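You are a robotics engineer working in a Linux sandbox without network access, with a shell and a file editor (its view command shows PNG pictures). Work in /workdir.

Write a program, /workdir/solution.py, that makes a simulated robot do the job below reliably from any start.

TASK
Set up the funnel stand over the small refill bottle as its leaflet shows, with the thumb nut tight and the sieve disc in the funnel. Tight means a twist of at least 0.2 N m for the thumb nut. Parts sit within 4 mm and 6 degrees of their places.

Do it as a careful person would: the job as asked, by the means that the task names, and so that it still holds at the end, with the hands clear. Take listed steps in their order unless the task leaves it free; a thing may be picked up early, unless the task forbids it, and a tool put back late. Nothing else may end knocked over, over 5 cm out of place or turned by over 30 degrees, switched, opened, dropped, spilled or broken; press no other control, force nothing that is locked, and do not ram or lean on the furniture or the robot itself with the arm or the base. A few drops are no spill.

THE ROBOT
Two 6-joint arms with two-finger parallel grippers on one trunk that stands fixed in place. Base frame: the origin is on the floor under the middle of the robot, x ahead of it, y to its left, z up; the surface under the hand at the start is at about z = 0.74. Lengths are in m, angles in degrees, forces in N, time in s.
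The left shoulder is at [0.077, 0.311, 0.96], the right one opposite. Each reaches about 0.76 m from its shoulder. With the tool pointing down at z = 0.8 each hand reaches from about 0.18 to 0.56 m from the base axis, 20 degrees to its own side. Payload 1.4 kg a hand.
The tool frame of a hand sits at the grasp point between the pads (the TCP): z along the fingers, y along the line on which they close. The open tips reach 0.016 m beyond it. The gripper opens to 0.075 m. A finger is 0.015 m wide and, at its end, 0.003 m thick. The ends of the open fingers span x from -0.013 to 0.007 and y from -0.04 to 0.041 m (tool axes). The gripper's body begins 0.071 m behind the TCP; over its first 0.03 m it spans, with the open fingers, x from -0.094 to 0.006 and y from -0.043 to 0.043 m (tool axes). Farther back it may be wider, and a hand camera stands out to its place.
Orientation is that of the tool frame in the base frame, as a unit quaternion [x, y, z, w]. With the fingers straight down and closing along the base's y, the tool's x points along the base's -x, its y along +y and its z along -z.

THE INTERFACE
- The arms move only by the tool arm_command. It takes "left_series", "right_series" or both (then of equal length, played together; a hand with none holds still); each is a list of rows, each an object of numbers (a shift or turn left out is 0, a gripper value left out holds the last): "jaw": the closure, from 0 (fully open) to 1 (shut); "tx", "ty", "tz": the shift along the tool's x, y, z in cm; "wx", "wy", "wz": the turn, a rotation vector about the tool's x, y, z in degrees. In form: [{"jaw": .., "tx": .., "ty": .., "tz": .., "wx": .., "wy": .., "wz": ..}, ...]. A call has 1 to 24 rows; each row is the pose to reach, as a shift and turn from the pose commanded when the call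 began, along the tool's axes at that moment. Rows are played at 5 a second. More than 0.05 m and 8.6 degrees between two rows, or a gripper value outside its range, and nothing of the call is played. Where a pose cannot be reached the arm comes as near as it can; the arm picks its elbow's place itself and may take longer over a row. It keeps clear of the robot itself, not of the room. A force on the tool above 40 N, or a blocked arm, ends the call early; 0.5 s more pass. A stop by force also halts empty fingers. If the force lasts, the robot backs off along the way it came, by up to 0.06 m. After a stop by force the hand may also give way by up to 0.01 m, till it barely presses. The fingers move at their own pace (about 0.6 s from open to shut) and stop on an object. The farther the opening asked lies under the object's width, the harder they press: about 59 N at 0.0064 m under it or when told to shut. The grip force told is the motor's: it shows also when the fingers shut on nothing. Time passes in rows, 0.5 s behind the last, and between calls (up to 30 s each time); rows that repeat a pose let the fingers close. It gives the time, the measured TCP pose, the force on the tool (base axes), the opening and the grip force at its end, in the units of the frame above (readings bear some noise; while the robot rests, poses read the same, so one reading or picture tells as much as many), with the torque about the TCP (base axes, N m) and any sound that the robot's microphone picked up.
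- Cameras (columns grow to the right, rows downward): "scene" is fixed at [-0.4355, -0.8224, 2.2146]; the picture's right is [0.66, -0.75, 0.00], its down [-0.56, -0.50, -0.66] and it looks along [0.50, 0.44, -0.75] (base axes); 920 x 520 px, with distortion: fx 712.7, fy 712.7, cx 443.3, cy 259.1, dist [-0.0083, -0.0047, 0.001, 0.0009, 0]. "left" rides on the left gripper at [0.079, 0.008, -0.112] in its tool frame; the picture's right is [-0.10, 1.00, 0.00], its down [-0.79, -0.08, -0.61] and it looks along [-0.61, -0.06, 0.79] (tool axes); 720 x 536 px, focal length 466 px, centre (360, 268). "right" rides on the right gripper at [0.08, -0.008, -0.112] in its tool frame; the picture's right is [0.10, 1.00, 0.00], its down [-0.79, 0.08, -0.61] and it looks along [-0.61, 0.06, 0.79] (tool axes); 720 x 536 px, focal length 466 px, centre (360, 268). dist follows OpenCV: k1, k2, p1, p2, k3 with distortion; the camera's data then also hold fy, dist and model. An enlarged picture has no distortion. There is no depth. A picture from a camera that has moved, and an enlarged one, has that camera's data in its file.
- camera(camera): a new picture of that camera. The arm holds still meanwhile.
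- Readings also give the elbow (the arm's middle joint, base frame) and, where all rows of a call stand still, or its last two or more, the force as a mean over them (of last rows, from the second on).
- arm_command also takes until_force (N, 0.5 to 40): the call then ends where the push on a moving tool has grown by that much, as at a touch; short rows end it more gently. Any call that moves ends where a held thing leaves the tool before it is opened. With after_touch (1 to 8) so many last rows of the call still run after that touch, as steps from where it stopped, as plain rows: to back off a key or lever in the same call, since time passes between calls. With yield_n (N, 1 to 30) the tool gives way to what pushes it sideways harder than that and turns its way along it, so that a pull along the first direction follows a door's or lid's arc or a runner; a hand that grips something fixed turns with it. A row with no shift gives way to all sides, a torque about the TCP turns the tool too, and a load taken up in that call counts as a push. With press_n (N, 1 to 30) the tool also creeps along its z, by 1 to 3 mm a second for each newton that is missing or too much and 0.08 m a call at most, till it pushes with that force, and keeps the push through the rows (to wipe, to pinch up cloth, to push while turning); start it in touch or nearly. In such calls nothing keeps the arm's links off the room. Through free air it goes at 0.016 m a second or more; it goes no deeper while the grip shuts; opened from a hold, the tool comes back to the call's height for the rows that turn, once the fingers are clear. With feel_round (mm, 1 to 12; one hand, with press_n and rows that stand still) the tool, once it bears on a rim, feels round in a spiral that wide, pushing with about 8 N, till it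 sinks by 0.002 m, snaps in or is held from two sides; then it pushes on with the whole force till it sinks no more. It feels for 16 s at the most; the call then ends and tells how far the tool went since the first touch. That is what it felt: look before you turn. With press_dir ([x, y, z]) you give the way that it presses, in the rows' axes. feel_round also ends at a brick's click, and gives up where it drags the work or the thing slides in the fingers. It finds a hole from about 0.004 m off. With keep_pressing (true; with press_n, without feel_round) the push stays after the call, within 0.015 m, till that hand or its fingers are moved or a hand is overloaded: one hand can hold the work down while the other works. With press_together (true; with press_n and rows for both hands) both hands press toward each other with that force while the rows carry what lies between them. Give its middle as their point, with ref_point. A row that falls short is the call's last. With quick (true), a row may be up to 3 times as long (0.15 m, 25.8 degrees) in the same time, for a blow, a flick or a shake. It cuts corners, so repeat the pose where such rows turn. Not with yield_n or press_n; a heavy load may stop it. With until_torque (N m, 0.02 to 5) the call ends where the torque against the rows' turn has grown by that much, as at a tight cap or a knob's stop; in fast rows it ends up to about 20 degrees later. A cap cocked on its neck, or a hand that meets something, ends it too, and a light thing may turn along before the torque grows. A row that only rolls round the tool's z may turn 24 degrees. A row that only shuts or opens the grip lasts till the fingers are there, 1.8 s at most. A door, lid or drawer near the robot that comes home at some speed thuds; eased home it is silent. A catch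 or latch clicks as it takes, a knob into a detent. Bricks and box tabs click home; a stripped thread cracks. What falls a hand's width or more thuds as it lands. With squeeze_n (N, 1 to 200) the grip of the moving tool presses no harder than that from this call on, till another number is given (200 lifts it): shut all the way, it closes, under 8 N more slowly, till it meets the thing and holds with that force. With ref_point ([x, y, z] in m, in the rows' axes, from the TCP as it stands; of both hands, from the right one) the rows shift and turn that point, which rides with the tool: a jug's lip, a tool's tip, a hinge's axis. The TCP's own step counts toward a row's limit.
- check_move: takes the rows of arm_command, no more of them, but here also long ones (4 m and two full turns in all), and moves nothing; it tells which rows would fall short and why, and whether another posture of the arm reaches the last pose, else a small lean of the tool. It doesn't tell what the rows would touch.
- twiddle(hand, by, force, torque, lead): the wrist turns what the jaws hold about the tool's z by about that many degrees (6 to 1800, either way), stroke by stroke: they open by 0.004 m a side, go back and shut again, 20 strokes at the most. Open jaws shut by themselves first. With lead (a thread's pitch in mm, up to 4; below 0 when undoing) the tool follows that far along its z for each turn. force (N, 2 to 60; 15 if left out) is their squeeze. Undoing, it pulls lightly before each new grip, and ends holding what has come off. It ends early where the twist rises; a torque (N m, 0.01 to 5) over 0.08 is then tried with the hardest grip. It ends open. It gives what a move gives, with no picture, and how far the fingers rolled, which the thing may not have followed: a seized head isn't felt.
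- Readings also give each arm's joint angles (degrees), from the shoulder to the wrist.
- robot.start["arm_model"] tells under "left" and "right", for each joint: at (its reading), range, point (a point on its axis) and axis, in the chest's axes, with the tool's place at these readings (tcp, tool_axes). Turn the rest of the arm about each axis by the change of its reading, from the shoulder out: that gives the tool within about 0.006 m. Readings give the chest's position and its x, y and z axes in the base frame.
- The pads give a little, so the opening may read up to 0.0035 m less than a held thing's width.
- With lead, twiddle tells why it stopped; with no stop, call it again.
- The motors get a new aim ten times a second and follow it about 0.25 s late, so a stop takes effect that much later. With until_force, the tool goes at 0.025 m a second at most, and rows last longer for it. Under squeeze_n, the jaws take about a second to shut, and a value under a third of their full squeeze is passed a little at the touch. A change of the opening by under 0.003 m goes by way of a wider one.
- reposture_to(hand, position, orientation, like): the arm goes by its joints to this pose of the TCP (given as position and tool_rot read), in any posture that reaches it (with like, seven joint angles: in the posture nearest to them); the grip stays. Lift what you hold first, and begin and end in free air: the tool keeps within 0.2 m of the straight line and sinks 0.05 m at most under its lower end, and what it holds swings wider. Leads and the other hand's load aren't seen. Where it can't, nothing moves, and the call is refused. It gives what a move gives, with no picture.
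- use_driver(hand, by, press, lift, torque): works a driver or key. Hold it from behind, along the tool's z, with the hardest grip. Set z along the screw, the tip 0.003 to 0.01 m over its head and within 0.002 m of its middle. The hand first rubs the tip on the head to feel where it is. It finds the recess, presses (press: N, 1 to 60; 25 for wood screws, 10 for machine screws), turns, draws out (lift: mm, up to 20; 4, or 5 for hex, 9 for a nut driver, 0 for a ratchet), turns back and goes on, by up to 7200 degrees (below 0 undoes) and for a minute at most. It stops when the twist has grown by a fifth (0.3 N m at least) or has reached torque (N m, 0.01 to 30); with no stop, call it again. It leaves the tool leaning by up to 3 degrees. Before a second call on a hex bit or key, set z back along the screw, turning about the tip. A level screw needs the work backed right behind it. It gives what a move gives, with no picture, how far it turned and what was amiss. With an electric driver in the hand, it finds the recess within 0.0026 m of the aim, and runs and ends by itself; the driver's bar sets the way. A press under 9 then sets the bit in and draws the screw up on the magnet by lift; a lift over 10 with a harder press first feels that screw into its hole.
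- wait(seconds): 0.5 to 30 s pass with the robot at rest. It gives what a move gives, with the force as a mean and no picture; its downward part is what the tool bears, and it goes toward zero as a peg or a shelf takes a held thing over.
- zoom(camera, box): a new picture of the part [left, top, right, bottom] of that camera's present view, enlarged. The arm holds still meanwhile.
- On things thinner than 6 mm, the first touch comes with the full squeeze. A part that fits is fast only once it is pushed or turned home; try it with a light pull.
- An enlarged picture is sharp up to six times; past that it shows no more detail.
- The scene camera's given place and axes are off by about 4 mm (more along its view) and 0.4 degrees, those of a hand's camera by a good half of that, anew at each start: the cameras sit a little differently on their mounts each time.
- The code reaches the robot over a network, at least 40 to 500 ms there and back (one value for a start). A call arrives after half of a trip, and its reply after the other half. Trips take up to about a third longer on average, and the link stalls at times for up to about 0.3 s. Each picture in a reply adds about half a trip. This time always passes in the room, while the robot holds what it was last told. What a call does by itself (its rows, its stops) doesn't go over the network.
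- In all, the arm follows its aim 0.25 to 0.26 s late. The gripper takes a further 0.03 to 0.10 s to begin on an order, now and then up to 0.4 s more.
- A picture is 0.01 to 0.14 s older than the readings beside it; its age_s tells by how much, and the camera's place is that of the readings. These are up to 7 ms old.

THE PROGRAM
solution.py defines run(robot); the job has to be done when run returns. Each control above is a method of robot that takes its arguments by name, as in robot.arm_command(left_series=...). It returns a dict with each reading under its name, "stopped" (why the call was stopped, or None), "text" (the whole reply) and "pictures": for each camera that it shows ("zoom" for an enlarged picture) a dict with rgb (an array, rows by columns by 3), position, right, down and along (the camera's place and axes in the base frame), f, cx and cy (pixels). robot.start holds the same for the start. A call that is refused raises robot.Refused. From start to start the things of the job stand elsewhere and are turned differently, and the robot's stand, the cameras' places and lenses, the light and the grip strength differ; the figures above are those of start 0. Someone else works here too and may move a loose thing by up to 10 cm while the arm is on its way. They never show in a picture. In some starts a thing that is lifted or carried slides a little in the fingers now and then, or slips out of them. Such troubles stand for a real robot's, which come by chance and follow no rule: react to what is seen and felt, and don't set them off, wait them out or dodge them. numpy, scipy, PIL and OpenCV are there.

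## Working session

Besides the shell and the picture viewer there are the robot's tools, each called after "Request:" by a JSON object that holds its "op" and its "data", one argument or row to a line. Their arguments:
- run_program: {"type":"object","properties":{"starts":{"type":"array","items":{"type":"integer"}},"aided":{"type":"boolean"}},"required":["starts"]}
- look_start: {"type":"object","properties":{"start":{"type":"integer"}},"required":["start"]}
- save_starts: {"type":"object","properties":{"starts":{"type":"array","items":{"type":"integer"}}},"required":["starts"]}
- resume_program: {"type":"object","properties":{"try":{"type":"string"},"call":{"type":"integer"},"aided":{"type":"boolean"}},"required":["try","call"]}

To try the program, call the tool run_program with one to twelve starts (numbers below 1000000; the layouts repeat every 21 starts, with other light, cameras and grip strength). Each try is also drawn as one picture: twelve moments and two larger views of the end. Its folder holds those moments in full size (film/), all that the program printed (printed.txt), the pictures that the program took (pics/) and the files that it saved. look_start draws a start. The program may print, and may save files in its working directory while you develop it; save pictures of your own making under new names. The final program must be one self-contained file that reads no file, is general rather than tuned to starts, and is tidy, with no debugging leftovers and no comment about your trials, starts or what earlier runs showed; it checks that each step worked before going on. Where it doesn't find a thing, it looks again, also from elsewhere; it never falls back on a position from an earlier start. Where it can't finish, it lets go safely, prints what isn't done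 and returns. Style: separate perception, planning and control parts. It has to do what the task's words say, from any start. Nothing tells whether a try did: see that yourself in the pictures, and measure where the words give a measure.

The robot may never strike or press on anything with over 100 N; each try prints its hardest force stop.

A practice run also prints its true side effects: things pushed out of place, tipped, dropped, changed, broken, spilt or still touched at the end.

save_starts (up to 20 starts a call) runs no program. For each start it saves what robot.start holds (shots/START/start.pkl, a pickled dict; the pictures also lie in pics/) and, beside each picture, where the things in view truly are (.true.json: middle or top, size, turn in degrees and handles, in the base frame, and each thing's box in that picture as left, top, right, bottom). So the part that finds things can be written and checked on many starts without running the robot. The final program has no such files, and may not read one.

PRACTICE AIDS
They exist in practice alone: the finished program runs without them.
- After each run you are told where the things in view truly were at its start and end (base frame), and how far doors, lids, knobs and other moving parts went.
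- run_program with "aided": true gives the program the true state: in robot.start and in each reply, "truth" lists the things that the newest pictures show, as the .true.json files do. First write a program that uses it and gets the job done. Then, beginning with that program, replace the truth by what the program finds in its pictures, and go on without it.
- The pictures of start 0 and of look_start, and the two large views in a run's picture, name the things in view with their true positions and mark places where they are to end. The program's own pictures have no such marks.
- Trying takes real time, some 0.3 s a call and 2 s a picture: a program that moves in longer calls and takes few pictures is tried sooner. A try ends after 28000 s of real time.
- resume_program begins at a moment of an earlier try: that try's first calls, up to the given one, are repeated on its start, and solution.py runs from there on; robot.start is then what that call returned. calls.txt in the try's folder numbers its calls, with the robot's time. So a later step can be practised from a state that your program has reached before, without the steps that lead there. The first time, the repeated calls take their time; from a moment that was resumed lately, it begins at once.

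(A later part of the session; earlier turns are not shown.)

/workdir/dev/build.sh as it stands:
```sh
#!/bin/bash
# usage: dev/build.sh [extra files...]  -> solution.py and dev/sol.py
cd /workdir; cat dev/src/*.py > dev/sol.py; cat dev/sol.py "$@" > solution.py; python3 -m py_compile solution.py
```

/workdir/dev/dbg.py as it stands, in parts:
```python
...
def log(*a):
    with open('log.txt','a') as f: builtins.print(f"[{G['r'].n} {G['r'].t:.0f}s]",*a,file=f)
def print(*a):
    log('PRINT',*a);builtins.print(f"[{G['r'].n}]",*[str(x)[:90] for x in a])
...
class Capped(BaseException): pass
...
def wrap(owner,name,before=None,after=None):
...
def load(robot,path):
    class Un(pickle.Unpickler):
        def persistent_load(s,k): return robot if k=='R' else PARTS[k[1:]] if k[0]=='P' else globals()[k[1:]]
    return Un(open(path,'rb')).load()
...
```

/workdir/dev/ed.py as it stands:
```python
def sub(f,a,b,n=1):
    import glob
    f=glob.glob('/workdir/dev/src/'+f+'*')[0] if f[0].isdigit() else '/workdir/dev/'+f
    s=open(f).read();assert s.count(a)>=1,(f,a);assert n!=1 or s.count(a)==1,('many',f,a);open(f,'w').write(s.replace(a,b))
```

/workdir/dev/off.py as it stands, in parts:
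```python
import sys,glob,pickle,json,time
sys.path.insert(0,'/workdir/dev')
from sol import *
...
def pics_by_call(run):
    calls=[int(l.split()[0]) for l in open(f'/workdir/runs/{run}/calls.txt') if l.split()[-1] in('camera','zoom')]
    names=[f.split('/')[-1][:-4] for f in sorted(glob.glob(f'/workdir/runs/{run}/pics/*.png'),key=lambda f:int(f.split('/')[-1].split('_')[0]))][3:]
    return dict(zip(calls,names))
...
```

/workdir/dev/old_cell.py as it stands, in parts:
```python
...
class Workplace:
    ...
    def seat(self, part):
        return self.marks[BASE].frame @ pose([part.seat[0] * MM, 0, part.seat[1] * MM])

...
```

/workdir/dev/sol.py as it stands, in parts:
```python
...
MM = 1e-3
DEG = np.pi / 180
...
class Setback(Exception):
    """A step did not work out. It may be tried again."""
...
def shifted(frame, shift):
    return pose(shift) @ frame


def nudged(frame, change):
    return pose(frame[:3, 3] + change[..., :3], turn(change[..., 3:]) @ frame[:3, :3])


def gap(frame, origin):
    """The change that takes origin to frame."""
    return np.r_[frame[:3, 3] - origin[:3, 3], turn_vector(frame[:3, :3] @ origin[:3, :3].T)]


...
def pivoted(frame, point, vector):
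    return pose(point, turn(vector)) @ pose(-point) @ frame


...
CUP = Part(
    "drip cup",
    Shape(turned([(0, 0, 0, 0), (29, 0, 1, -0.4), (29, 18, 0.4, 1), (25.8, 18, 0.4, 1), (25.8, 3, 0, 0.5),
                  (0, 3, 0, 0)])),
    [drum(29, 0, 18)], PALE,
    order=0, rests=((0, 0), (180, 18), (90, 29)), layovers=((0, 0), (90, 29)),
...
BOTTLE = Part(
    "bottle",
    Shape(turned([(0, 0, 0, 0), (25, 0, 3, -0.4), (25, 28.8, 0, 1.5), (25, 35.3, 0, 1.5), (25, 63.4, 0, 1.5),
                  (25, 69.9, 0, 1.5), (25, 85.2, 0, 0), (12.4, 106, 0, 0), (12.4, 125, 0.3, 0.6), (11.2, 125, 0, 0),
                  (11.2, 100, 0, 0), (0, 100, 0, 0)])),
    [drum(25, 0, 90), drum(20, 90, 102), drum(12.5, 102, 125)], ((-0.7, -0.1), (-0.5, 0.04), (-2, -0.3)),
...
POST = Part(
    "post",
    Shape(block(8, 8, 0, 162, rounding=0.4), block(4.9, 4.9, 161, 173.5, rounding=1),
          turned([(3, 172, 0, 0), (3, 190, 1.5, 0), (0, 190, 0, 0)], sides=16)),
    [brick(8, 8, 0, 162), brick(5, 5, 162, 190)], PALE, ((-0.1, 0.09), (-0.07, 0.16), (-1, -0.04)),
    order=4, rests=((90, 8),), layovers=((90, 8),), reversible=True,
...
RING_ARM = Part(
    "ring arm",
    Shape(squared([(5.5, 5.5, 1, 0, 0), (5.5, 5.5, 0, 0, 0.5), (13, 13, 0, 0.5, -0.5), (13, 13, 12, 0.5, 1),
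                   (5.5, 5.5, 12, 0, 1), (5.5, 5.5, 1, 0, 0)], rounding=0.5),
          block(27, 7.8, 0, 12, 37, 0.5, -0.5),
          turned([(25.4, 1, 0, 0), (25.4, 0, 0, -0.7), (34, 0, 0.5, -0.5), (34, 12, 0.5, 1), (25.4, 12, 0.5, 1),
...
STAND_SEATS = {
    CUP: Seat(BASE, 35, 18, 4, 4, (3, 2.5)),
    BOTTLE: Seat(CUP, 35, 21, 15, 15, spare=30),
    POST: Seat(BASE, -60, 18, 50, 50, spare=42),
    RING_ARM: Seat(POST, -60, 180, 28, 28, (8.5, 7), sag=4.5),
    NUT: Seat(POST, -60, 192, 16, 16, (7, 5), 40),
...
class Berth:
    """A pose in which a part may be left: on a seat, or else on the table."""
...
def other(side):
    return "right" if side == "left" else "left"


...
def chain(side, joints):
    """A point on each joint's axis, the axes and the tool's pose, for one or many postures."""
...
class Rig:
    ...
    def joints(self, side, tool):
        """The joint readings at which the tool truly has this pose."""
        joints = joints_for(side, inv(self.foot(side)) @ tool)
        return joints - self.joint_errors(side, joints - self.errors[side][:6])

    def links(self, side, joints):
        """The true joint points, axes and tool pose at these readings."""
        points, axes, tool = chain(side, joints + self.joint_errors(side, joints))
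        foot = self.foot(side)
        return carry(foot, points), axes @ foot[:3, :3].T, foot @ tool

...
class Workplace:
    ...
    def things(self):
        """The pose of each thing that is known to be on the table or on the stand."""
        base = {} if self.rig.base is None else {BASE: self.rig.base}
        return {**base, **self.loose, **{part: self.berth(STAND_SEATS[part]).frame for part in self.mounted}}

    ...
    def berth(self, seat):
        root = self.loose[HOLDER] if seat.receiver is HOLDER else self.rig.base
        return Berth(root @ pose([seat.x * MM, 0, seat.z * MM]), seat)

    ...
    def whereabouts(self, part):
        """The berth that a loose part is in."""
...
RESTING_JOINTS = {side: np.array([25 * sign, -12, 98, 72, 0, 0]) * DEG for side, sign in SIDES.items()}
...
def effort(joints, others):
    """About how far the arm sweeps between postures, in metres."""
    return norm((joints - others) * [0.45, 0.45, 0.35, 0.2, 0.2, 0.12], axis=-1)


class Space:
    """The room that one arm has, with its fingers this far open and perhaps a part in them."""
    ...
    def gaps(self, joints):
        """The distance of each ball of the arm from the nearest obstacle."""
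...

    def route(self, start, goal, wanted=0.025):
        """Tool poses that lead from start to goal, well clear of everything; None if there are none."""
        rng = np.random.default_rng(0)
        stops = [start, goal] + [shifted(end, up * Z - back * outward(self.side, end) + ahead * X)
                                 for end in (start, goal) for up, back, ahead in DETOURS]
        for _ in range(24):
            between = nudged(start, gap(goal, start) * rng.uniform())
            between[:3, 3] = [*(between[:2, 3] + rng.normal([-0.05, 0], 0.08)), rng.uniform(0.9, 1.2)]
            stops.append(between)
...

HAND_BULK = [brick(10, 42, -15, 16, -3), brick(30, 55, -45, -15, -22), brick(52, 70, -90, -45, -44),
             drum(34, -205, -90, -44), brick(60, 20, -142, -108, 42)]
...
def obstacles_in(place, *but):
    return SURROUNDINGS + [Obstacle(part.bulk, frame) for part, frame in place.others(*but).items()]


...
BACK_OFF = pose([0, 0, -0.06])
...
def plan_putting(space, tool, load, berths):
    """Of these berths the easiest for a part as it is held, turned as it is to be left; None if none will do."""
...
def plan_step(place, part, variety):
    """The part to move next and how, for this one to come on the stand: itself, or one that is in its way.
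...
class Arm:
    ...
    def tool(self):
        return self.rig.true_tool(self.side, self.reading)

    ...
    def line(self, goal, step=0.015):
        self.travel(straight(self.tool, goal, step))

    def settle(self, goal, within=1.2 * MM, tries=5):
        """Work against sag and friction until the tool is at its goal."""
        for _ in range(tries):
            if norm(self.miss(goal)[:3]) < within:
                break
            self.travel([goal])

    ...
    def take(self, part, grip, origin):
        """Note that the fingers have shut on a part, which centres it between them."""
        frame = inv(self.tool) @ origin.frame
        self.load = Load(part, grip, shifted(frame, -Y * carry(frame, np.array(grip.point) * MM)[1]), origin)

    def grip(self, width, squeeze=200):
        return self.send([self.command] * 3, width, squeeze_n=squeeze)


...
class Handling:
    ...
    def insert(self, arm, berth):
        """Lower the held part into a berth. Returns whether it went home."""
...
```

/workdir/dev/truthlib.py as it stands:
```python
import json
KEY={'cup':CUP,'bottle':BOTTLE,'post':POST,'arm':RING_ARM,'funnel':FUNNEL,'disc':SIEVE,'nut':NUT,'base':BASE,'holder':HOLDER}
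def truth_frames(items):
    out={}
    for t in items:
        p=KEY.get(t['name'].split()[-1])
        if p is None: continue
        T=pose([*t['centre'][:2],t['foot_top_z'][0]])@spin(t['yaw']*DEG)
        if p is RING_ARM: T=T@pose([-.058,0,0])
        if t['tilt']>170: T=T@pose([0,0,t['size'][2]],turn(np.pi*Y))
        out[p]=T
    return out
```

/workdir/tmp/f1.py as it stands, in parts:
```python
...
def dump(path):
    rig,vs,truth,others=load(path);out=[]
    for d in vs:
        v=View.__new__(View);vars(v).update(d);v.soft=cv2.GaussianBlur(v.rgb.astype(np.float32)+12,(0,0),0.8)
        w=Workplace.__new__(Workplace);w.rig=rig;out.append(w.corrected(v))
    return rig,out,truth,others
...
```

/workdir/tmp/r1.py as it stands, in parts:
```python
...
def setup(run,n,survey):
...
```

```bash
cd /workdir; cat > tmp/r3.py <<'EOF'
import sys;sys.path.insert(0,'/workdir/tmp')
from r1 import *
run='042_start208';m=pics_by_call(run)
h,view,rest=setup(run,208,50);pl=h.place
print({p.name:(T[:3,3]*1e3).round().tolist() for p,T in pl.things.items()})
for p in(CUP,BOTTLE,POST): del pl.loose[p];pl.mounted.append(p)
p,t=plan_step(pl,RING_ARM,0);print(p.name,t.side,t.grip,t.cost,np.arcsin(-(t.start@t.hold)[2,0])/DEG,t.berth.seat.receiver and t.berth.seat.receiver.name,t.berth.frame[:3,3])
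class Pk(pickle.Pickler):
    def persistent_id(s,o):
        if isinstance(o,Part): return 'P'+o.name
        if isinstance(o,Fake): return 'R'
Pk(open('/workdir/runs/042_start208/job150.pkl','wb')).dump((h,{}))
a=h.arms[t.side];fr=t.start
a.reading=chain(a.side,h.rig.joints(a.side,shifted(fr@t.hold,0.03*Z)))[2];a.width=t.grip.width*MM
a.take(RING_ARM,t.grip,Berth(shifted(fr,0.03*Z)));del pl.loose[RING_ARM]
space = Space(h.rig, a.side, obstacles_in(pl), a.load.grip.opening * MM)
b=plan_putting(space,a.tool,a.load,[t.berth]);above=shifted(b.frame,b.hover*Z)@inv(a.load.frame)
sp=h.space(a)
print('joints',h.rig.joints(a.side,a.tool)/DEG,h.rig.joints(a.side,above)/DEG,'gaps',sp.gaps(h.rig.joints(a.side,np.array([a.tool,above]))).min(-1)*1e3)
for w in(.03,.015,.006): print(w,sp.route(a.tool,above,w) is not None)
print({k:v for k,v in m.items() if 150<k<245})
EOF
python3 tmp/r3.py
```

```text
{'base': [475.0, -48.0, 740.0], 'leaflet': [647.0, 5.0, 742.0], 'holder': [557.0, 169.0, 742.0], 'post': [544.0, 121.0, 755.0], 'bottle': [368.0, -179.0, 741.0], 'funnel': [395.0, 253.0, 740.0], 'ring arm': [324.0, 126.0, 739.0], 'thumb nut': [238.0, -73.0, 740.0], 'drip cup': [410.0, 116.0, 740.0], 'sieve disc': [533.0, -364.0, 740.0]}
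ring arm right Grip(point=(44, 0, 10), width=15.6, opening=40, depth=11, yaws=(0, 180), cost=0) 1.4481544481806103 15.12475455329538 None [ 0.5 -0.4  0.7]
joints [ 63.5  63.8  49.5  59.5  12.5 -63.5] [-22.7  54.1  68.2  59.5 -16.7  97.2] gaps [29.2 30. ]
0.03 False
0.015 False
0.006 True
{154: '183_right', 156: '185_right', 166: '196_right', 168: '198_zoom', 169: '199_right', 183: '214_right', 185: '216_right', 187: '219_right', 193: '225_right', 195: '227_zoom', 196: '228_right', 209: '242_right', 211: '244_right', 213: '246_right', 223: '257_right', 227: '261_zoom', 228: '262_right', 238: '273_right', 244: '279_left'}
```

```bash
cd /workdir; cp dev/sol.py tmp/sol_old_route.py; cat > tmp/e2.py <<'EOF'
import sys;sys.path.insert(0,'/workdir/dev')
from ed import sub
sub('50','''        for _ in range(24):
            between = nudged(start, gap(goal, start) * rng.uniform())
''','''        for between in self.rig.links(self.side, np.linspace(*self.rig.joints(self.side, np.array(stops[:2])), 24))[2]:
''')
EOF
python3 tmp/e2.py; dev/build.sh; python3 tmp/r3.py | sed -n 3,6p
cat > tmp/r4.py <<'EOF'
import sys,re,textwrap;sys.path.insert(0,'/workdir/dev')
from off import *
src=open('/workdir/tmp/sol_old_route.py').read();i=src.index('    def route(');j=src.index('HAND_BULK =')
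ns=dict(vars(sol));exec(textwrap.dedent(src[i:j]),ns);old=ns['route'];new=Space.route
def length(sp,r): 
    J=sp.rig.joints(sp.side,r);return effort(J[1:],J[:-1]).sum()
def best(f,sp,a,b):
    for k,w in enumerate((.03,.015,.006)):
        r=f(sp,a,b,w)
        if r is not None: return k,length(sp,r)
    return 3,np.nan
res=[];k=int(sys.argv[1])
files=sorted(glob.glob('/workdir/runs/03[89]_*/job*.pkl'))[k::2];t0=time.time()
for f in files:
    if time.time()-t0>500: break
    try: h,j=load(f[len('/workdir/runs/'):])
    except Exception as e: continue
    pl=h.place;und=[p for p in STAND_SEATS if p not in pl.mounted]
    if h.unexplored or not und or und[0] not in pl.loose or any(a.load for a in h.arms.values()): continue
    p,t=plan_step(pl,und[0],0)
    if t is None: continue
    a=h.arms[t.side];o=h.arms[other(t.side)];o.reading=chain(o.side,RESTING_JOINTS[o.side])[2]
    sp=h.space(a,max(a.width,t.grip.opening*MM));g=t.start@t.hold@BACK_OFF
    r=[best(old,sp,a.tool,g),best(new,sp,a.tool,g)];res.append(r)
    if r[0][0]!=r[1][0]: print(f[14:],p.name,'go',r)
    hv=pl.whereabouts(p).hover;fr=shifted(t.start,hv*Z)
    a.reading=chain(a.side,h.rig.joints(a.side,fr@t.hold))[2];a.width=t.grip.width*MM;a.take(p,t.grip,Berth(fr));del pl.loose[p]
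    b=plan_putting(Space(h.rig,a.side,obstacles_in(pl),a.load.grip.opening*MM),a.tool,a.load,[t.berth])
    if b is None: print('no put',f[14:],p.name);continue
    g=shifted(b.frame,b.hover*Z)@inv(a.load.frame);sp=h.space(a)
    r=[best(old,sp,a.tool,g),best(new,sp,a.tool,g)];res.append(r)
    if r[0][0]!=r[1][0]: print(f[14:],p.name,'carry',r)
res=np.array(res);print(len(res),[np.bincount(res[:,i,0].astype(int),minlength=4) for i in(0,1)],np.nanmean(res[:,:,1],0)*1e3)
EOF
export OMP_NUM_THREADS=1; (python3 tmp/r4.py 0 > tmp/o0.txt 2>&1 &) ; python3 tmp/r4.py 1 > tmp/o1.txt 2>&1; sleep 15; tail -n 15 tmp/o0.txt tmp/o1.txt
```

```text
joints [ 63.5  63.8  49.5  59.5  12.5 -63.5] [-22.7  54.1  68.2  59.5 -16.7  97.2] gaps [29.2 30. ]
0.03 False
0.015 True
0.006 True
Still running in the background as job /tmp/bash_jobs.1000/64d8000dbd87 (pid 10644).
```

```bash
cd /workdir; sleep 30; tail -n 15 tmp/o0.txt tmp/o1.txt
```

```text
==> tmp/o0.txt <==

==> tmp/o1.txt <==
```

```bash
cd /workdir; ps aux | grep r4.py | head; uptime; ls runs/03[89]_*/job*.pkl | wc -l
```

```text
agent    10699  0.0  0.0   4320  2692 ?        S    00:42   0:00 grep r4.py
 00:42:44 up 12:31,  0 users,  load average: 2.02, 1.89, 1.56
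354
```

```bash
cd /workdir; tail -n 15 tmp/o0.txt tmp/o1.txt
```

```text
==> tmp/o0.txt <==
038_start130/job222.pkl thumb nut carry [(0, np.float64(0.41757754722923823)), (1, np.float64(0.3769246694480404))]
038_start131/job400.pkl funnel carry [(1, np.float64(0.43992162608806284)), (2, np.float64(0.34896307297862))]
038_start141/job247.pkl thumb nut carry [(1, np.float64(0.3780477158443974)), (0, np.float64(0.7209787305553362))]
039_start142/job123.pkl post go [(1, np.float64(0.46948495127919365)), (0, np.float64(0.6179390507688226))]
252 [array([247,   5,   0,   0]), array([248,   3,   1,   0])] [442.9 445.6]

==> tmp/o1.txt <==
038_start124/job56.pkl drip cup carry [(1, np.float64(0.5780427256001588)), (0, np.float64(0.6128176288012546))]
038_start131/job404.pkl funnel carry [(1, np.float64(0.43992162608806284)), (2, np.float64(0.34896307297862))]
250 [array([247,   3,   0,   0]), array([248,   1,   1,   0])] [431.5 433.5]
```

```bash
cd /workdir; cat > tmp/e3.py <<'EOF'
import sys;sys.path.insert(0,'/workdir/dev')
from ed import sub
sub('50','''        for between in self.rig.links(self.side, np.linspace(*self.rig.joints(self.side, np.array(stops[:2])), 24))[2]:
''','''        ends = self.rig.joints(self.side, np.array([start, goal]))
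        for between in self.rig.links(self.side, np.linspace(*ends, 40))[2]:
''')
EOF
python3 tmp/e3.py; dev/build.sh; time python3 tmp/r3.py | sed -n 3,6p
sed -e "s#^files=.*#files=['/workdir/runs/'+x for x in('038_start130/job222.pkl','038_start131/job400.pkl','038_start141/job247.pkl','039_start142/job123.pkl','038_start124/job56.pkl')];t0=time.time()#" -e 's/if r\[0\]\[0\]!=r\[1\]\[0\]: //' tmp/r4.py > tmp/r5.py; time python3 tmp/r5.py 0
```

```text
joints [ 63.5  63.8  49.5  59.5  12.5 -63.5] [-22.7  54.1  68.2  59.5 -16.7  97.2] gaps [29.2 30. ]
0.03 True
0.015 True
0.006 True
038_start130/job222.pkl thumb nut go [(0, np.float64(0.436349796637193)), (0, np.float64(0.48765335052694875))]
038_start130/job222.pkl thumb nut carry [(0, np.float64(0.41757754722923823)), (0, np.float64(0.39510061963433596))]
038_start131/job400.pkl funnel go [(0, np.float64(0.5649277077954229)), (0, np.float64(0.5838370020061141))]
038_start131/job400.pkl funnel carry [(1, np.float64(0.43992162608806284)), (1, np.float64(0.42356471945161733))]
038_start141/job247.pkl thumb nut go [(0, np.float64(0.6755542423355825)), (0, np.float64(0.8089419841159478))]
038_start141/job247.pkl thumb nut carry [(1, np.float64(0.3780477158443974)), (0, np.float64(0.44012522841585655))]
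039_start142/job123.pkl post go [(1, np.float64(0.46948495127919365)), (0, np.float64(0.543960494892072))]
039_start142/job123.pkl post carry [(0, np.float64(0.2517382385571192)), (0, np.float64(0.2517382385571192))]
038_start124/job56.pkl drip cup go [(0, np.float64(0.6123086537125899)), (0, np.float64(0.6123086537125899))]
038_start124/job56.pkl drip cup carry [(1, np.float64(0.5780427256001588)), (0, np.float64(0.5766758220060008))]
10 [array([6, 4, 0, 0]), array([9, 1, 0, 0])] [482.4 512.4]
real	0m58.140s
user	1m4.690s
sys	0m1.796s

real	0m5.349s
user	0m5.396s
sys	0m0.128s
```

```bash
cd /workdir; cat > tmp/fb.py <<'EOF'


# ---------------------------------------------------------------- development only: bad holds
START=int(os.getcwd().split('start')[-1]) if 'start' in os.getcwd() else 0
MODE=START%4;ST={'slid':False,'fail':{0:0,1:0,2:3,3:5}[MODE]}
def b_lift(h,arm):
    if arm.load.part is POST and not ST['slid'] and MODE<2:
        ST['slid']=True;ld,arm.load=arm.load,None
        up=(168-ld.grip.point[2])*MM;arm.grip(0.03);g=shifted(arm.tool,up*Z);arm.line(g);arm.settle(g);arm.grip(0);arm.load=ld
        ld.frame=inv(arm.tool)@shifted(arm.tool@ld.frame,-up/2*Z)
        if MODE==1: ld.frame=inv(arm.tool)@pivoted(arm.held,arm.tool[:3,3],arm.tool[:3,1]*13*DEG*(1 if START%8==1 else -1))
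        log('FAULT slid',round(up*1e3),'w',arm.width)
wrap(Handling,'lift',b_lift)
def b_put(h,arm,berths):
    log('PUT',arm.load.part.name,len(berths))
    if arm.load.part is POST and ST['fail']:
        ST['fail']-=1;raise Setback('forced')
wrap(Handling,'put',b_put)
wrap(Handling,'set_down',lambda h,a:log('SET DOWN'))
def b_stop(job):
    if POST in job.place.mounted: print('STOP');raise Capped()
wrap(Job,'move',b_stop)
EOF
dev/build.sh dev/dbg.py tmp/fb.py
```

```text
(no output)
```

Request:
{"op": "run_program", "data": {
  "starts": [300,301,302,303,304,305,306,307,315,316,317,318],
  "aided": true
}}

```text
start 300: the program ran to its end; ended at 373 s after 167 calls; force stops 0; side effects: none; picture: runs/044_start300/film.png
truly, at the start (base frame, m): drip cup middle [0.477, -0.298, 0.749], turned 65.0 degrees; small refill bottle middle [0.367, -0.161, 0.802], turned 109.0 degrees; square post middle [0.67, 0.131, 0.849], turned -53.0 degrees; ring arm middle [0.487, 0.244, 0.746], turned 105.0 degrees; small orange funnel middle [0.45, 0.288, 0.791], turned 28.0 degrees; sieve disc middle [0.63, -0.248, 0.755], turned -23.0 degrees; thumb nut middle [0.506, 0.101, 0.747], turned 28.0 degrees
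truly, at the end (base frame, m): drip cup middle [0.569, -0.085, 0.767], turned 154.0 degrees; small refill bottle middle [0.569, -0.084, 0.823], turned 34.0 degrees; square post middle [0.57, 0.01, 0.853], turned -1.0 degrees; ring arm middle [0.487, 0.244, 0.746], turned 105.0 degrees; small orange funnel middle [0.45, 0.288, 0.791], turned 28.0 degrees; thumb nut middle [0.506, 0.101, 0.747], turned 28.0 degrees; funnel stand base middle [0.57, -0.05, 0.774], turned -90.0 degrees; funnel holder middle [0.638, 0.173, 0.78], turned -54.0 degrees; funnel stand leaflet middle [0.845, -0.056, 0.873], turned -90.0 degrees
[167] STOP
[167] CAPPED
calls 167 time 371 cpu 68

start 301: the program ran to its end; ended at 447 s after 181 calls; force stops 0; side effects: none; picture: runs/044_start301/film.png
truly, at the start (base frame, m): drip cup middle [0.312, -0.021, 0.749], turned -117.0 degrees; small refill bottle middle [0.349, -0.147, 0.802], turned 163.0 degrees; square post middle [0.553, 0.151, 0.849], turned -69.0 degrees; ring arm middle [0.306, 0.188, 0.746], turned 78.0 degrees; small orange funnel middle [0.575, -0.043, 0.779], turned -15.0 degrees; sieve disc middle [0.49, -0.375, 0.755], turned 71.0 degrees; thumb nut middle [0.346, -0.245, 0.747], turned 113.0 degrees; funnel stand base middle [0.47, -0.05, 0.774], turned -90.0 degrees; funnel holder middle [0.535, 0.197, 0.78], turned -69.0 degrees
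truly, at the end (base frame, m): drip cup middle [0.471, -0.086, 0.767], turned -177.0 degrees; small refill bottle middle [0.472, -0.086, 0.823], turned 104.0 degrees; square post middle [0.47, 0.01, 0.853], turned -90.0 degrees; ring arm middle [0.306, 0.188, 0.746], turned 78.0 degrees; small orange funnel middle [0.575, -0.043, 0.779], turned -15.0 degrees; sieve disc middle [0.49, -0.375, 0.755], turned 71.0 degrees; thumb nut middle [0.346, -0.245, 0.747], turned 113.0 degrees; funnel stand base middle [0.47, -0.05, 0.774], turned -90.0 degrees; funnel holder middle [0.534, 0.197, 0.78], turned -69.0 degrees; funnel stand leaflet middle [0.737, -0.067, 0.873], turned -91.0 degrees
[125] Setback: the post cannot be put there as it is held.
[181] STOP
[181] CAPPED
calls 181 time 445 cpu 74

start 302: the program ran to its end; ended at 481 s after 198 calls; force stops 0; side effects: none; picture: runs/044_start302/film.png
truly, at the start (base frame, m): drip cup middle [0.274, -0.074, 0.749], turned 165.0 degrees; small refill bottle middle [0.412, -0.298, 0.802], turned 21.0 degrees; square post middle [0.541, 0.176, 0.849], turned -73.0 degrees; ring arm middle [0.307, 0.23, 0.746], turned 175.0 degrees; small orange funnel middle [0.504, 0.105, 0.779], turned -172.0 degrees; sieve disc middle [0.366, -0.064, 0.755], turned 9.0 degrees; thumb nut middle [0.3, 0.116, 0.747], turned -37.0 degrees; funnel stand base middle [0.47, -0.05, 0.774], turned -90.0 degrees; funnel holder middle [0.526, 0.224, 0.78], turned -73.0 degrees; funnel stand leaflet middle [0.683, -0.122, 0.873], turned -93.0 degrees
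truly, at the end (base frame, m): drip cup middle [0.47, -0.085, 0.767], turned 92.0 degrees; small refill bottle middle [0.47, -0.086, 0.823], turned 98.0 degrees; square post middle [0.47, 0.01, 0.853], turned -90.0 degrees; ring arm middle [0.307, 0.23, 0.746], turned 175.0 degrees; small orange funnel middle [0.504, 0.105, 0.779], turned -172.0 degrees; sieve disc middle [0.366, -0.064, 0.755], turned 9.0 degrees; thumb nut middle [0.3, 0.116, 0.747], turned -37.0 degrees; funnel stand base middle [0.47, -0.05, 0.774], turned -90.0 degrees; funnel holder middle [0.526, 0.224, 0.78], turned -73.0 degrees; funnel stand leaflet middle [0.683, -0.122, 0.873], turned -93.0 degrees
[138] Setback: forced.
[198] STOP
[198] CAPPED
calls 198 time 479 cpu 74

start 303: the program ran to its end; ended at 530 s after 234 calls; force stops 0; side effects: none; picture: runs/044_start303/film.png
truly, at the start (base frame, m): drip cup middle [0.35, -0.338, 0.749], turned -128.0 degrees; small refill bottle middle [0.509, -0.589, 0.802], turned 44.0 degrees; square post middle [0.484, 0.104, 0.849], turned -110.0 degrees; ring arm middle [0.269, 0.025, 0.746], turned 43.0 degrees; small orange funnel middle [0.525, 0.038, 0.779], turned 87.0 degrees; sieve disc middle [0.508, -0.437, 0.755], turned 2.0 degrees; thumb nut middle [0.332, -0.086, 0.747], turned -23.0 degrees; funnel stand base middle [0.47, -0.15, 0.774], turned -90.0 degrees; funnel holder middle [0.501, 0.151, 0.78], turned -110.0 degrees; funnel stand leaflet middle [0.695, -0.254, 0.873], turned -92.0 degrees
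truly, at the end (base frame, m): drip cup middle [0.47, -0.184, 0.767], turned -54.0 degrees; small refill bottle middle [0.471, -0.184, 0.823], turned 149.0 degrees; square post middle [0.47, -0.09, 0.853], turned -90.0 degrees; ring arm middle [0.269, 0.025, 0.746], turned 43.0 degrees; small orange funnel middle [0.525, 0.038, 0.779], turned 87.0 degrees; sieve disc middle [0.508, -0.437, 0.755], turned 2.0 degrees; thumb nut middle [0.332, -0.086, 0.747], turned -23.0 degrees; funnel stand base middle [0.47, -0.15, 0.774], turned -90.0 degrees; funnel holder middle [0.5, 0.149, 0.78], turned -110.0 degrees; funnel stand leaflet middle [0.695, -0.254, 0.873], turned -92.0 degrees
[125] Setback: forced.
[146] Setback: there is no way to take the post.
[234] STOP
[234] CAPPED
calls 234 time 529 cpu 100

start 304: the program ran to its end; ended at 340 s after 155 calls; force stops 0; side effects: none; picture: runs/044_start304/film.png
truly, at the start (base frame, m): drip cup middle [0.562, -0.18, 0.749], turned 90.0 degrees; small refill bottle middle [0.291, -0.162, 0.802], turned -168.0 degrees; square post middle [0.516, 0.271, 0.849], turned -93.0 degrees; ring arm middle [0.302, 0.23, 0.746], turned 163.0 degrees; small orange funnel middle [0.339, 0.28, 0.779], turned -110.0 degrees; sieve disc middle [0.378, -0.143, 0.755], turned -79.0 degrees; thumb nut middle [0.336, 0.107, 0.747], turned 6.0 degrees; funnel stand base middle [0.47, 0.05, 0.774], turned -90.0 degrees; funnel holder middle [0.519, 0.321, 0.78], turned -93.0 degrees; funnel stand leaflet middle [0.712, 0.021, 0.873], turned -91.0 degrees
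truly, at the end (base frame, m): drip cup middle [0.471, 0.015, 0.767], turned 119.0 degrees; small refill bottle middle [0.47, 0.016, 0.823], turned 134.0 degrees; square post middle [0.47, 0.11, 0.853], turned -90.0 degrees; ring arm middle [0.302, 0.23, 0.746], turned 163.0 degrees; small orange funnel middle [0.339, 0.28, 0.779], turned -110.0 degrees; sieve disc middle [0.378, -0.143, 0.755], turned -79.0 degrees; thumb nut middle [0.336, 0.107, 0.747], turned 6.0 degrees; funnel stand base middle [0.47, 0.05, 0.774], turned -90.0 degrees; funnel stand leaflet middle [0.712, 0.021, 0.873], turned -91.0 degrees; funnel holder middle [0.519, 0.321, 0.78], turned -93.0 degrees
[155] STOP
[155] CAPPED
calls 155 time 340 cpu 65

start 305: the program ran to its end; ended at 405 s after 161 calls; force stops 0; side effects: none; picture: runs/044_start305/film.png
truly, at the start (base frame, m): drip cup middle [0.35, -0.09, 0.749], turned 167.0 degrees; small refill bottle middle [0.569, -0.264, 0.802], turned -44.0 degrees; square post middle [0.564, 0.1, 0.849], turned -99.0 degrees; ring arm middle [0.259, 0.145, 0.746], turned -141.0 degrees; small orange funnel middle [0.4, 0.241, 0.779], turned -72.0 degrees; sieve disc middle [0.397, -0.512, 0.755], turned 51.0 degrees; thumb nut middle [0.326, -0.26, 0.747], turned 41.0 degrees; funnel holder middle [0.572, 0.149, 0.78], turned -99.0 degrees; funnel stand base middle [0.47, -0.1, 0.774], turned -90.0 degrees
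truly, at the end (base frame, m): drip cup middle [0.471, -0.135, 0.767], turned 107.0 degrees; small refill bottle middle [0.471, -0.134, 0.823], turned 15.0 degrees; square post middle [0.47, -0.04, 0.853], turned -90.0 degrees; ring arm middle [0.259, 0.145, 0.746], turned -141.0 degrees; small orange funnel middle [0.4, 0.241, 0.779], turned -72.0 degrees; sieve disc middle [0.397, -0.512, 0.755], turned 51.0 degrees; thumb nut middle [0.326, -0.26, 0.747], turned 41.0 degrees; funnel stand base middle [0.47, -0.1, 0.774], turned -90.0 degrees; funnel holder middle [0.571, 0.15, 0.78], turned -100.0 degrees; funnel stand leaflet middle [0.746, -0.086, 0.873], turned -89.0 degrees
[161] STOP
[161] CAPPED
calls 161 time 402 cpu 68

start 306: the program ran to its end; ended at 411 s after 182 calls; force stops 0; side effects: none; picture: runs/044_start306/film.png
truly, at the start (base frame, m): drip cup middle [0.331, -0.043, 0.749], turned -94.0 degrees; small refill bottle middle [0.382, -0.134, 0.802], turned 110.0 degrees; square post middle [0.49, 0.173, 0.849], turned -109.0 degrees; ring arm middle [0.302, 0.132, 0.746], turned 78.0 degrees; small orange funnel middle [0.568, 0.218, 0.779], turned -42.0 degrees; sieve disc middle [0.522, -0.286, 0.755], turned -36.0 degrees; thumb nut middle [0.693, 0.159, 0.747], turned -124.0 degrees; funnel holder middle [0.506, 0.22, 0.78], turned -109.0 degrees; funnel stand base middle [0.52, -0.1, 0.774], turned -90.0 degrees
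truly, at the end (base frame, m): drip cup middle [0.52, -0.135, 0.767], turned -80.0 degrees; small refill bottle middle [0.52, -0.134, 0.823], turned 51.0 degrees; square post middle [0.52, -0.04, 0.853], turned -90.0 degrees; ring arm middle [0.302, 0.132, 0.746], turned 78.0 degrees; small orange funnel middle [0.568, 0.218, 0.779], turned -42.0 degrees; sieve disc middle [0.522, -0.286, 0.755], turned -36.0 degrees; thumb nut middle [0.693, 0.159, 0.747], turned -124.0 degrees; funnel stand base middle [0.52, -0.1, 0.774], turned -90.0 degrees; funnel stand leaflet middle [0.747, -0.155, 0.873], turned -79.0 degrees; funnel holder middle [0.505, 0.22, 0.78], turned -109.0 degrees
[125] Setback: forced.
[182] STOP
[182] CAPPED
calls 182 time 409 cpu 73

start 307: the program ran to its end; ended at 648 s after 213 calls; force stops 0; side effects: none; picture: runs/044_start307/film.png
truly, at the start (base frame, m): drip cup middle [0.397, -0.289, 0.749], turned -87.0 degrees; small refill bottle middle [0.312, -0.379, 0.802], turned 45.0 degrees; square post middle [0.697, 0.018, 0.849], turned -118.0 degrees; ring arm middle [0.515, 0.166, 0.746], turned 29.0 degrees; small orange funnel middle [0.479, 0.009, 0.779], turned -66.0 degrees; sieve disc middle [0.293, -0.17, 0.755], turned 111.0 degrees; thumb nut middle [0.393, -0.138, 0.747], turned -147.0 degrees; funnel stand base middle [0.509, -0.155, 0.774], turned -135.0 degrees; funnel stand leaflet middle [0.699, -0.345, 0.873], turned -135.0 degrees
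truly, at the end (base frame, m): drip cup middle [0.485, -0.18, 0.767], turned -27.0 degrees; small refill bottle middle [0.485, -0.179, 0.823], turned 149.0 degrees; square post middle [0.762, -0.073, 0.748], turned 45.0 degrees; ring arm middle [0.515, 0.166, 0.746], turned 29.0 degrees; small orange funnel middle [0.479, 0.009, 0.779], turned -66.0 degrees; sieve disc middle [0.293, -0.17, 0.755], turned 111.0 degrees; thumb nut middle [0.393, -0.138, 0.747], turned -147.0 degrees
[121] Setback: forced.
[139] Setback: there is no way to take the post.
[145] Setback: there is no way to take the post.
[151] Setback: there is no way to take the post.
[157] Setback: there is no way to take the post.
[163] Setback: there is no way to take the post.
[169] Setback: there is no way to take the post.
[175] Setback: there is no way to take the post.
[181] Setback: there is no way to take the post.
[187] Setback: there is no way to take the post.
[193] Setback: there is no way to take the post.
[199] Setback: there is no way to take the post.
[205] Setback: there is no way to take the post.
[211] Setback: there is no way to take the post.
[213] Not in place: post, ring arm, thumb nut, funnel, sieve disc.
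calls 213 time 648 cpu 237

start 315: the program ran to its end; ended at 1375 s after 345 calls; force stops 0; side effects: none; picture: runs/044_start315/film.png
truly, at the start (base frame, m): drip cup middle [0.567, -0.464, 0.749], turned -38.0 degrees; small refill bottle middle [0.524, -0.285, 0.802], turned 33.0 degrees; square post middle [0.573, 0.097, 0.849], turned -66.0 degrees; ring arm middle [0.319, 0.047, 0.746], turned -179.0 degrees; small orange funnel middle [0.433, 0.21, 0.779], turned -97.0 degrees; sieve disc middle [0.292, -0.236, 0.755], turned -166.0 degrees; thumb nut middle [0.37, 0.231, 0.747], turned -61.0 degrees; funnel stand base middle [0.52, -0.1, 0.774], turned -90.0 degrees; funnel holder middle [0.553, 0.142, 0.78], turned -66.0 degrees
truly, at the end (base frame, m): drip cup middle [0.521, -0.134, 0.767], turned 22.0 degrees; small refill bottle middle [0.521, -0.134, 0.823], turned 65.0 degrees; square post middle [0.615, 0.0, 0.766], turned -164.0 degrees; ring arm middle [0.319, 0.047, 0.746], turned -179.0 degrees; small orange funnel middle [0.433, 0.21, 0.779], turned -97.0 degrees; thumb nut middle [0.37, 0.231, 0.747], turned -61.0 degrees
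[136] Setback: forced.
[157] Setback: there is no way to take the post.
[165] Setback: there is no way to take the post.
[172] Setback: there is no way to take the post.
[181] Setback: there is no way to take the post.
[191] Setback: the drip cup is not where it was.
[209] Setback: there is no way to take the drip cup.
[227] Setback: there is no way to take the drip cup.
[254] Setback: there is no way to take the drip cup.
[270] Setback: the drip cup is not where it was.
[283] Setback: the drip cup is not where it was.
[286] Setback: the drip cup is not where it was.
[330] Setback: there is no way to take the drip cup.
[344] Setback: there is no way to take the drip cup.
[345] Not in place: drip cup, bottle, post, ring arm, thumb nut, funnel, sieve disc.
calls 345 time 1374 cpu 653

start 316: the program ran to its end; ended at 349 s after 156 calls; force stops 0; side effects: none; picture: runs/044_start316/film.png
truly, at the start (base frame, m): drip cup middle [0.292, 0.0, 0.749], turned 112.0 degrees; small refill bottle middle [0.27, -0.125, 0.802], turned 117.0 degrees; square post middle [0.512, 0.251, 0.849], turned -83.0 degrees; ring arm middle [0.294, 0.173, 0.746], turned -111.0 degrees; small orange funnel middle [0.364, 0.249, 0.779], turned 73.0 degrees; sieve disc middle [0.406, -0.206, 0.755], turned -53.0 degrees; thumb nut middle [0.597, 0.166, 0.747], turned -99.0 degrees; funnel holder middle [0.506, 0.3, 0.78], turned -83.0 degrees; funnel stand base middle [0.47, 0.0, 0.774], turned -90.0 degrees
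truly, at the end (base frame, m): drip cup middle [0.471, -0.035, 0.767], turned 162.0 degrees; small refill bottle middle [0.47, -0.034, 0.823], turned -166.0 degrees; square post middle [0.47, 0.06, 0.853], turned -90.0 degrees; ring arm middle [0.294, 0.173, 0.746], turned -111.0 degrees; small orange funnel middle [0.364, 0.249, 0.779], turned 73.0 degrees; sieve disc middle [0.406, -0.206, 0.755], turned -53.0 degrees; thumb nut middle [0.597, 0.166, 0.747], turned -99.0 degrees; funnel stand base middle [0.47, 0.0, 0.774], turned -90.0 degrees; funnel stand leaflet middle [0.723, -0.091, 0.873], turned -92.0 degrees; funnel holder middle [0.506, 0.3, 0.78], turned -83.0 degrees
[56] Setback: the drip cup is not where it was.
[156] STOP
[156] CAPPED
calls 156 time 348 cpu 64

start 317: the program ran to its end; ended at 526 s after 230 calls; force stops 0; side effects: none; picture: runs/044_start317/film.png
truly, at the start (base frame, m): drip cup middle [0.393, -0.144, 0.749], turned -53.0 degrees; small refill bottle middle [0.349, -0.263, 0.802], turned 73.0 degrees; square post middle [0.53, 0.082, 0.849], turned -70.0 degrees; ring arm middle [0.324, 0.032, 0.746], turned 125.0 degrees; small orange funnel middle [0.535, 0.296, 0.779], turned -61.0 degrees; sieve disc middle [0.542, -0.33, 0.755], turned -127.0 degrees; thumb nut middle [0.372, 0.227, 0.747], turned 24.0 degrees; funnel holder middle [0.513, 0.129, 0.78], turned -70.0 degrees
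truly, at the end (base frame, m): drip cup middle [0.52, -0.135, 0.767], turned -112.0 degrees; small refill bottle middle [0.52, -0.134, 0.823], turned 143.0 degrees; square post middle [0.52, -0.04, 0.853], turned -90.0 degrees; ring arm middle [0.324, 0.032, 0.746], turned 125.0 degrees; small orange funnel middle [0.535, 0.296, 0.779], turned -61.0 degrees; sieve disc middle [0.542, -0.33, 0.755], turned -127.0 degrees; thumb nut middle [0.372, 0.227, 0.747], turned 24.0 degrees; funnel stand base middle [0.52, -0.1, 0.774], turned -90.0 degrees; funnel holder middle [0.511, 0.128, 0.78], turned -71.0 degrees; funnel stand leaflet middle [0.742, 0.006, 0.873], turned -93.0 degrees
[129] Setback: the post cannot be put there as it is held.
[230] STOP
[230] CAPPED
calls 230 time 525 cpu 81

start 318: the program ran to its end; ended at 491 s after 203 calls; force stops 0; side effects: none; picture: runs/044_start318/film.png
truly, at the start (base frame, m): drip cup middle [0.403, -0.156, 0.749], turned 159.0 degrees; small refill bottle middle [0.427, -0.366, 0.802], turned 73.0 degrees; square post middle [0.628, 0.014, 0.849], turned -93.0 degrees; ring arm middle [0.496, 0.077, 0.746], turned 79.0 degrees; small orange funnel middle [0.518, 0.21, 0.779], turned -115.0 degrees; sieve disc middle [0.508, -0.342, 0.755], turned 70.0 degrees; thumb nut middle [0.591, -0.379, 0.747], turned -56.0 degrees
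truly, at the end (base frame, m): drip cup middle [0.57, -0.235, 0.767], turned 84.0 degrees; small refill bottle middle [0.571, -0.234, 0.823], turned 148.0 degrees; square post middle [0.57, -0.14, 0.853], turned -89.0 degrees; ring arm middle [0.496, 0.077, 0.746], turned 79.0 degrees; small orange funnel middle [0.518, 0.21, 0.779], turned -115.0 degrees; sieve disc middle [0.508, -0.342, 0.755], turned 70.0 degrees; thumb nut middle [0.591, -0.379, 0.747], turned -56.0 degrees; funnel stand base middle [0.57, -0.2, 0.774], turned -90.0 degrees; funnel holder middle [0.628, 0.062, 0.78], turned -94.0 degrees; funnel stand leaflet middle [0.832, -0.284, 0.873], turned -91.0 degrees
[124] Setback: forced.
[156] Setback: the post is not where it was.
[203] STOP
[203] CAPPED
calls 203 time 488 cpu 74
```

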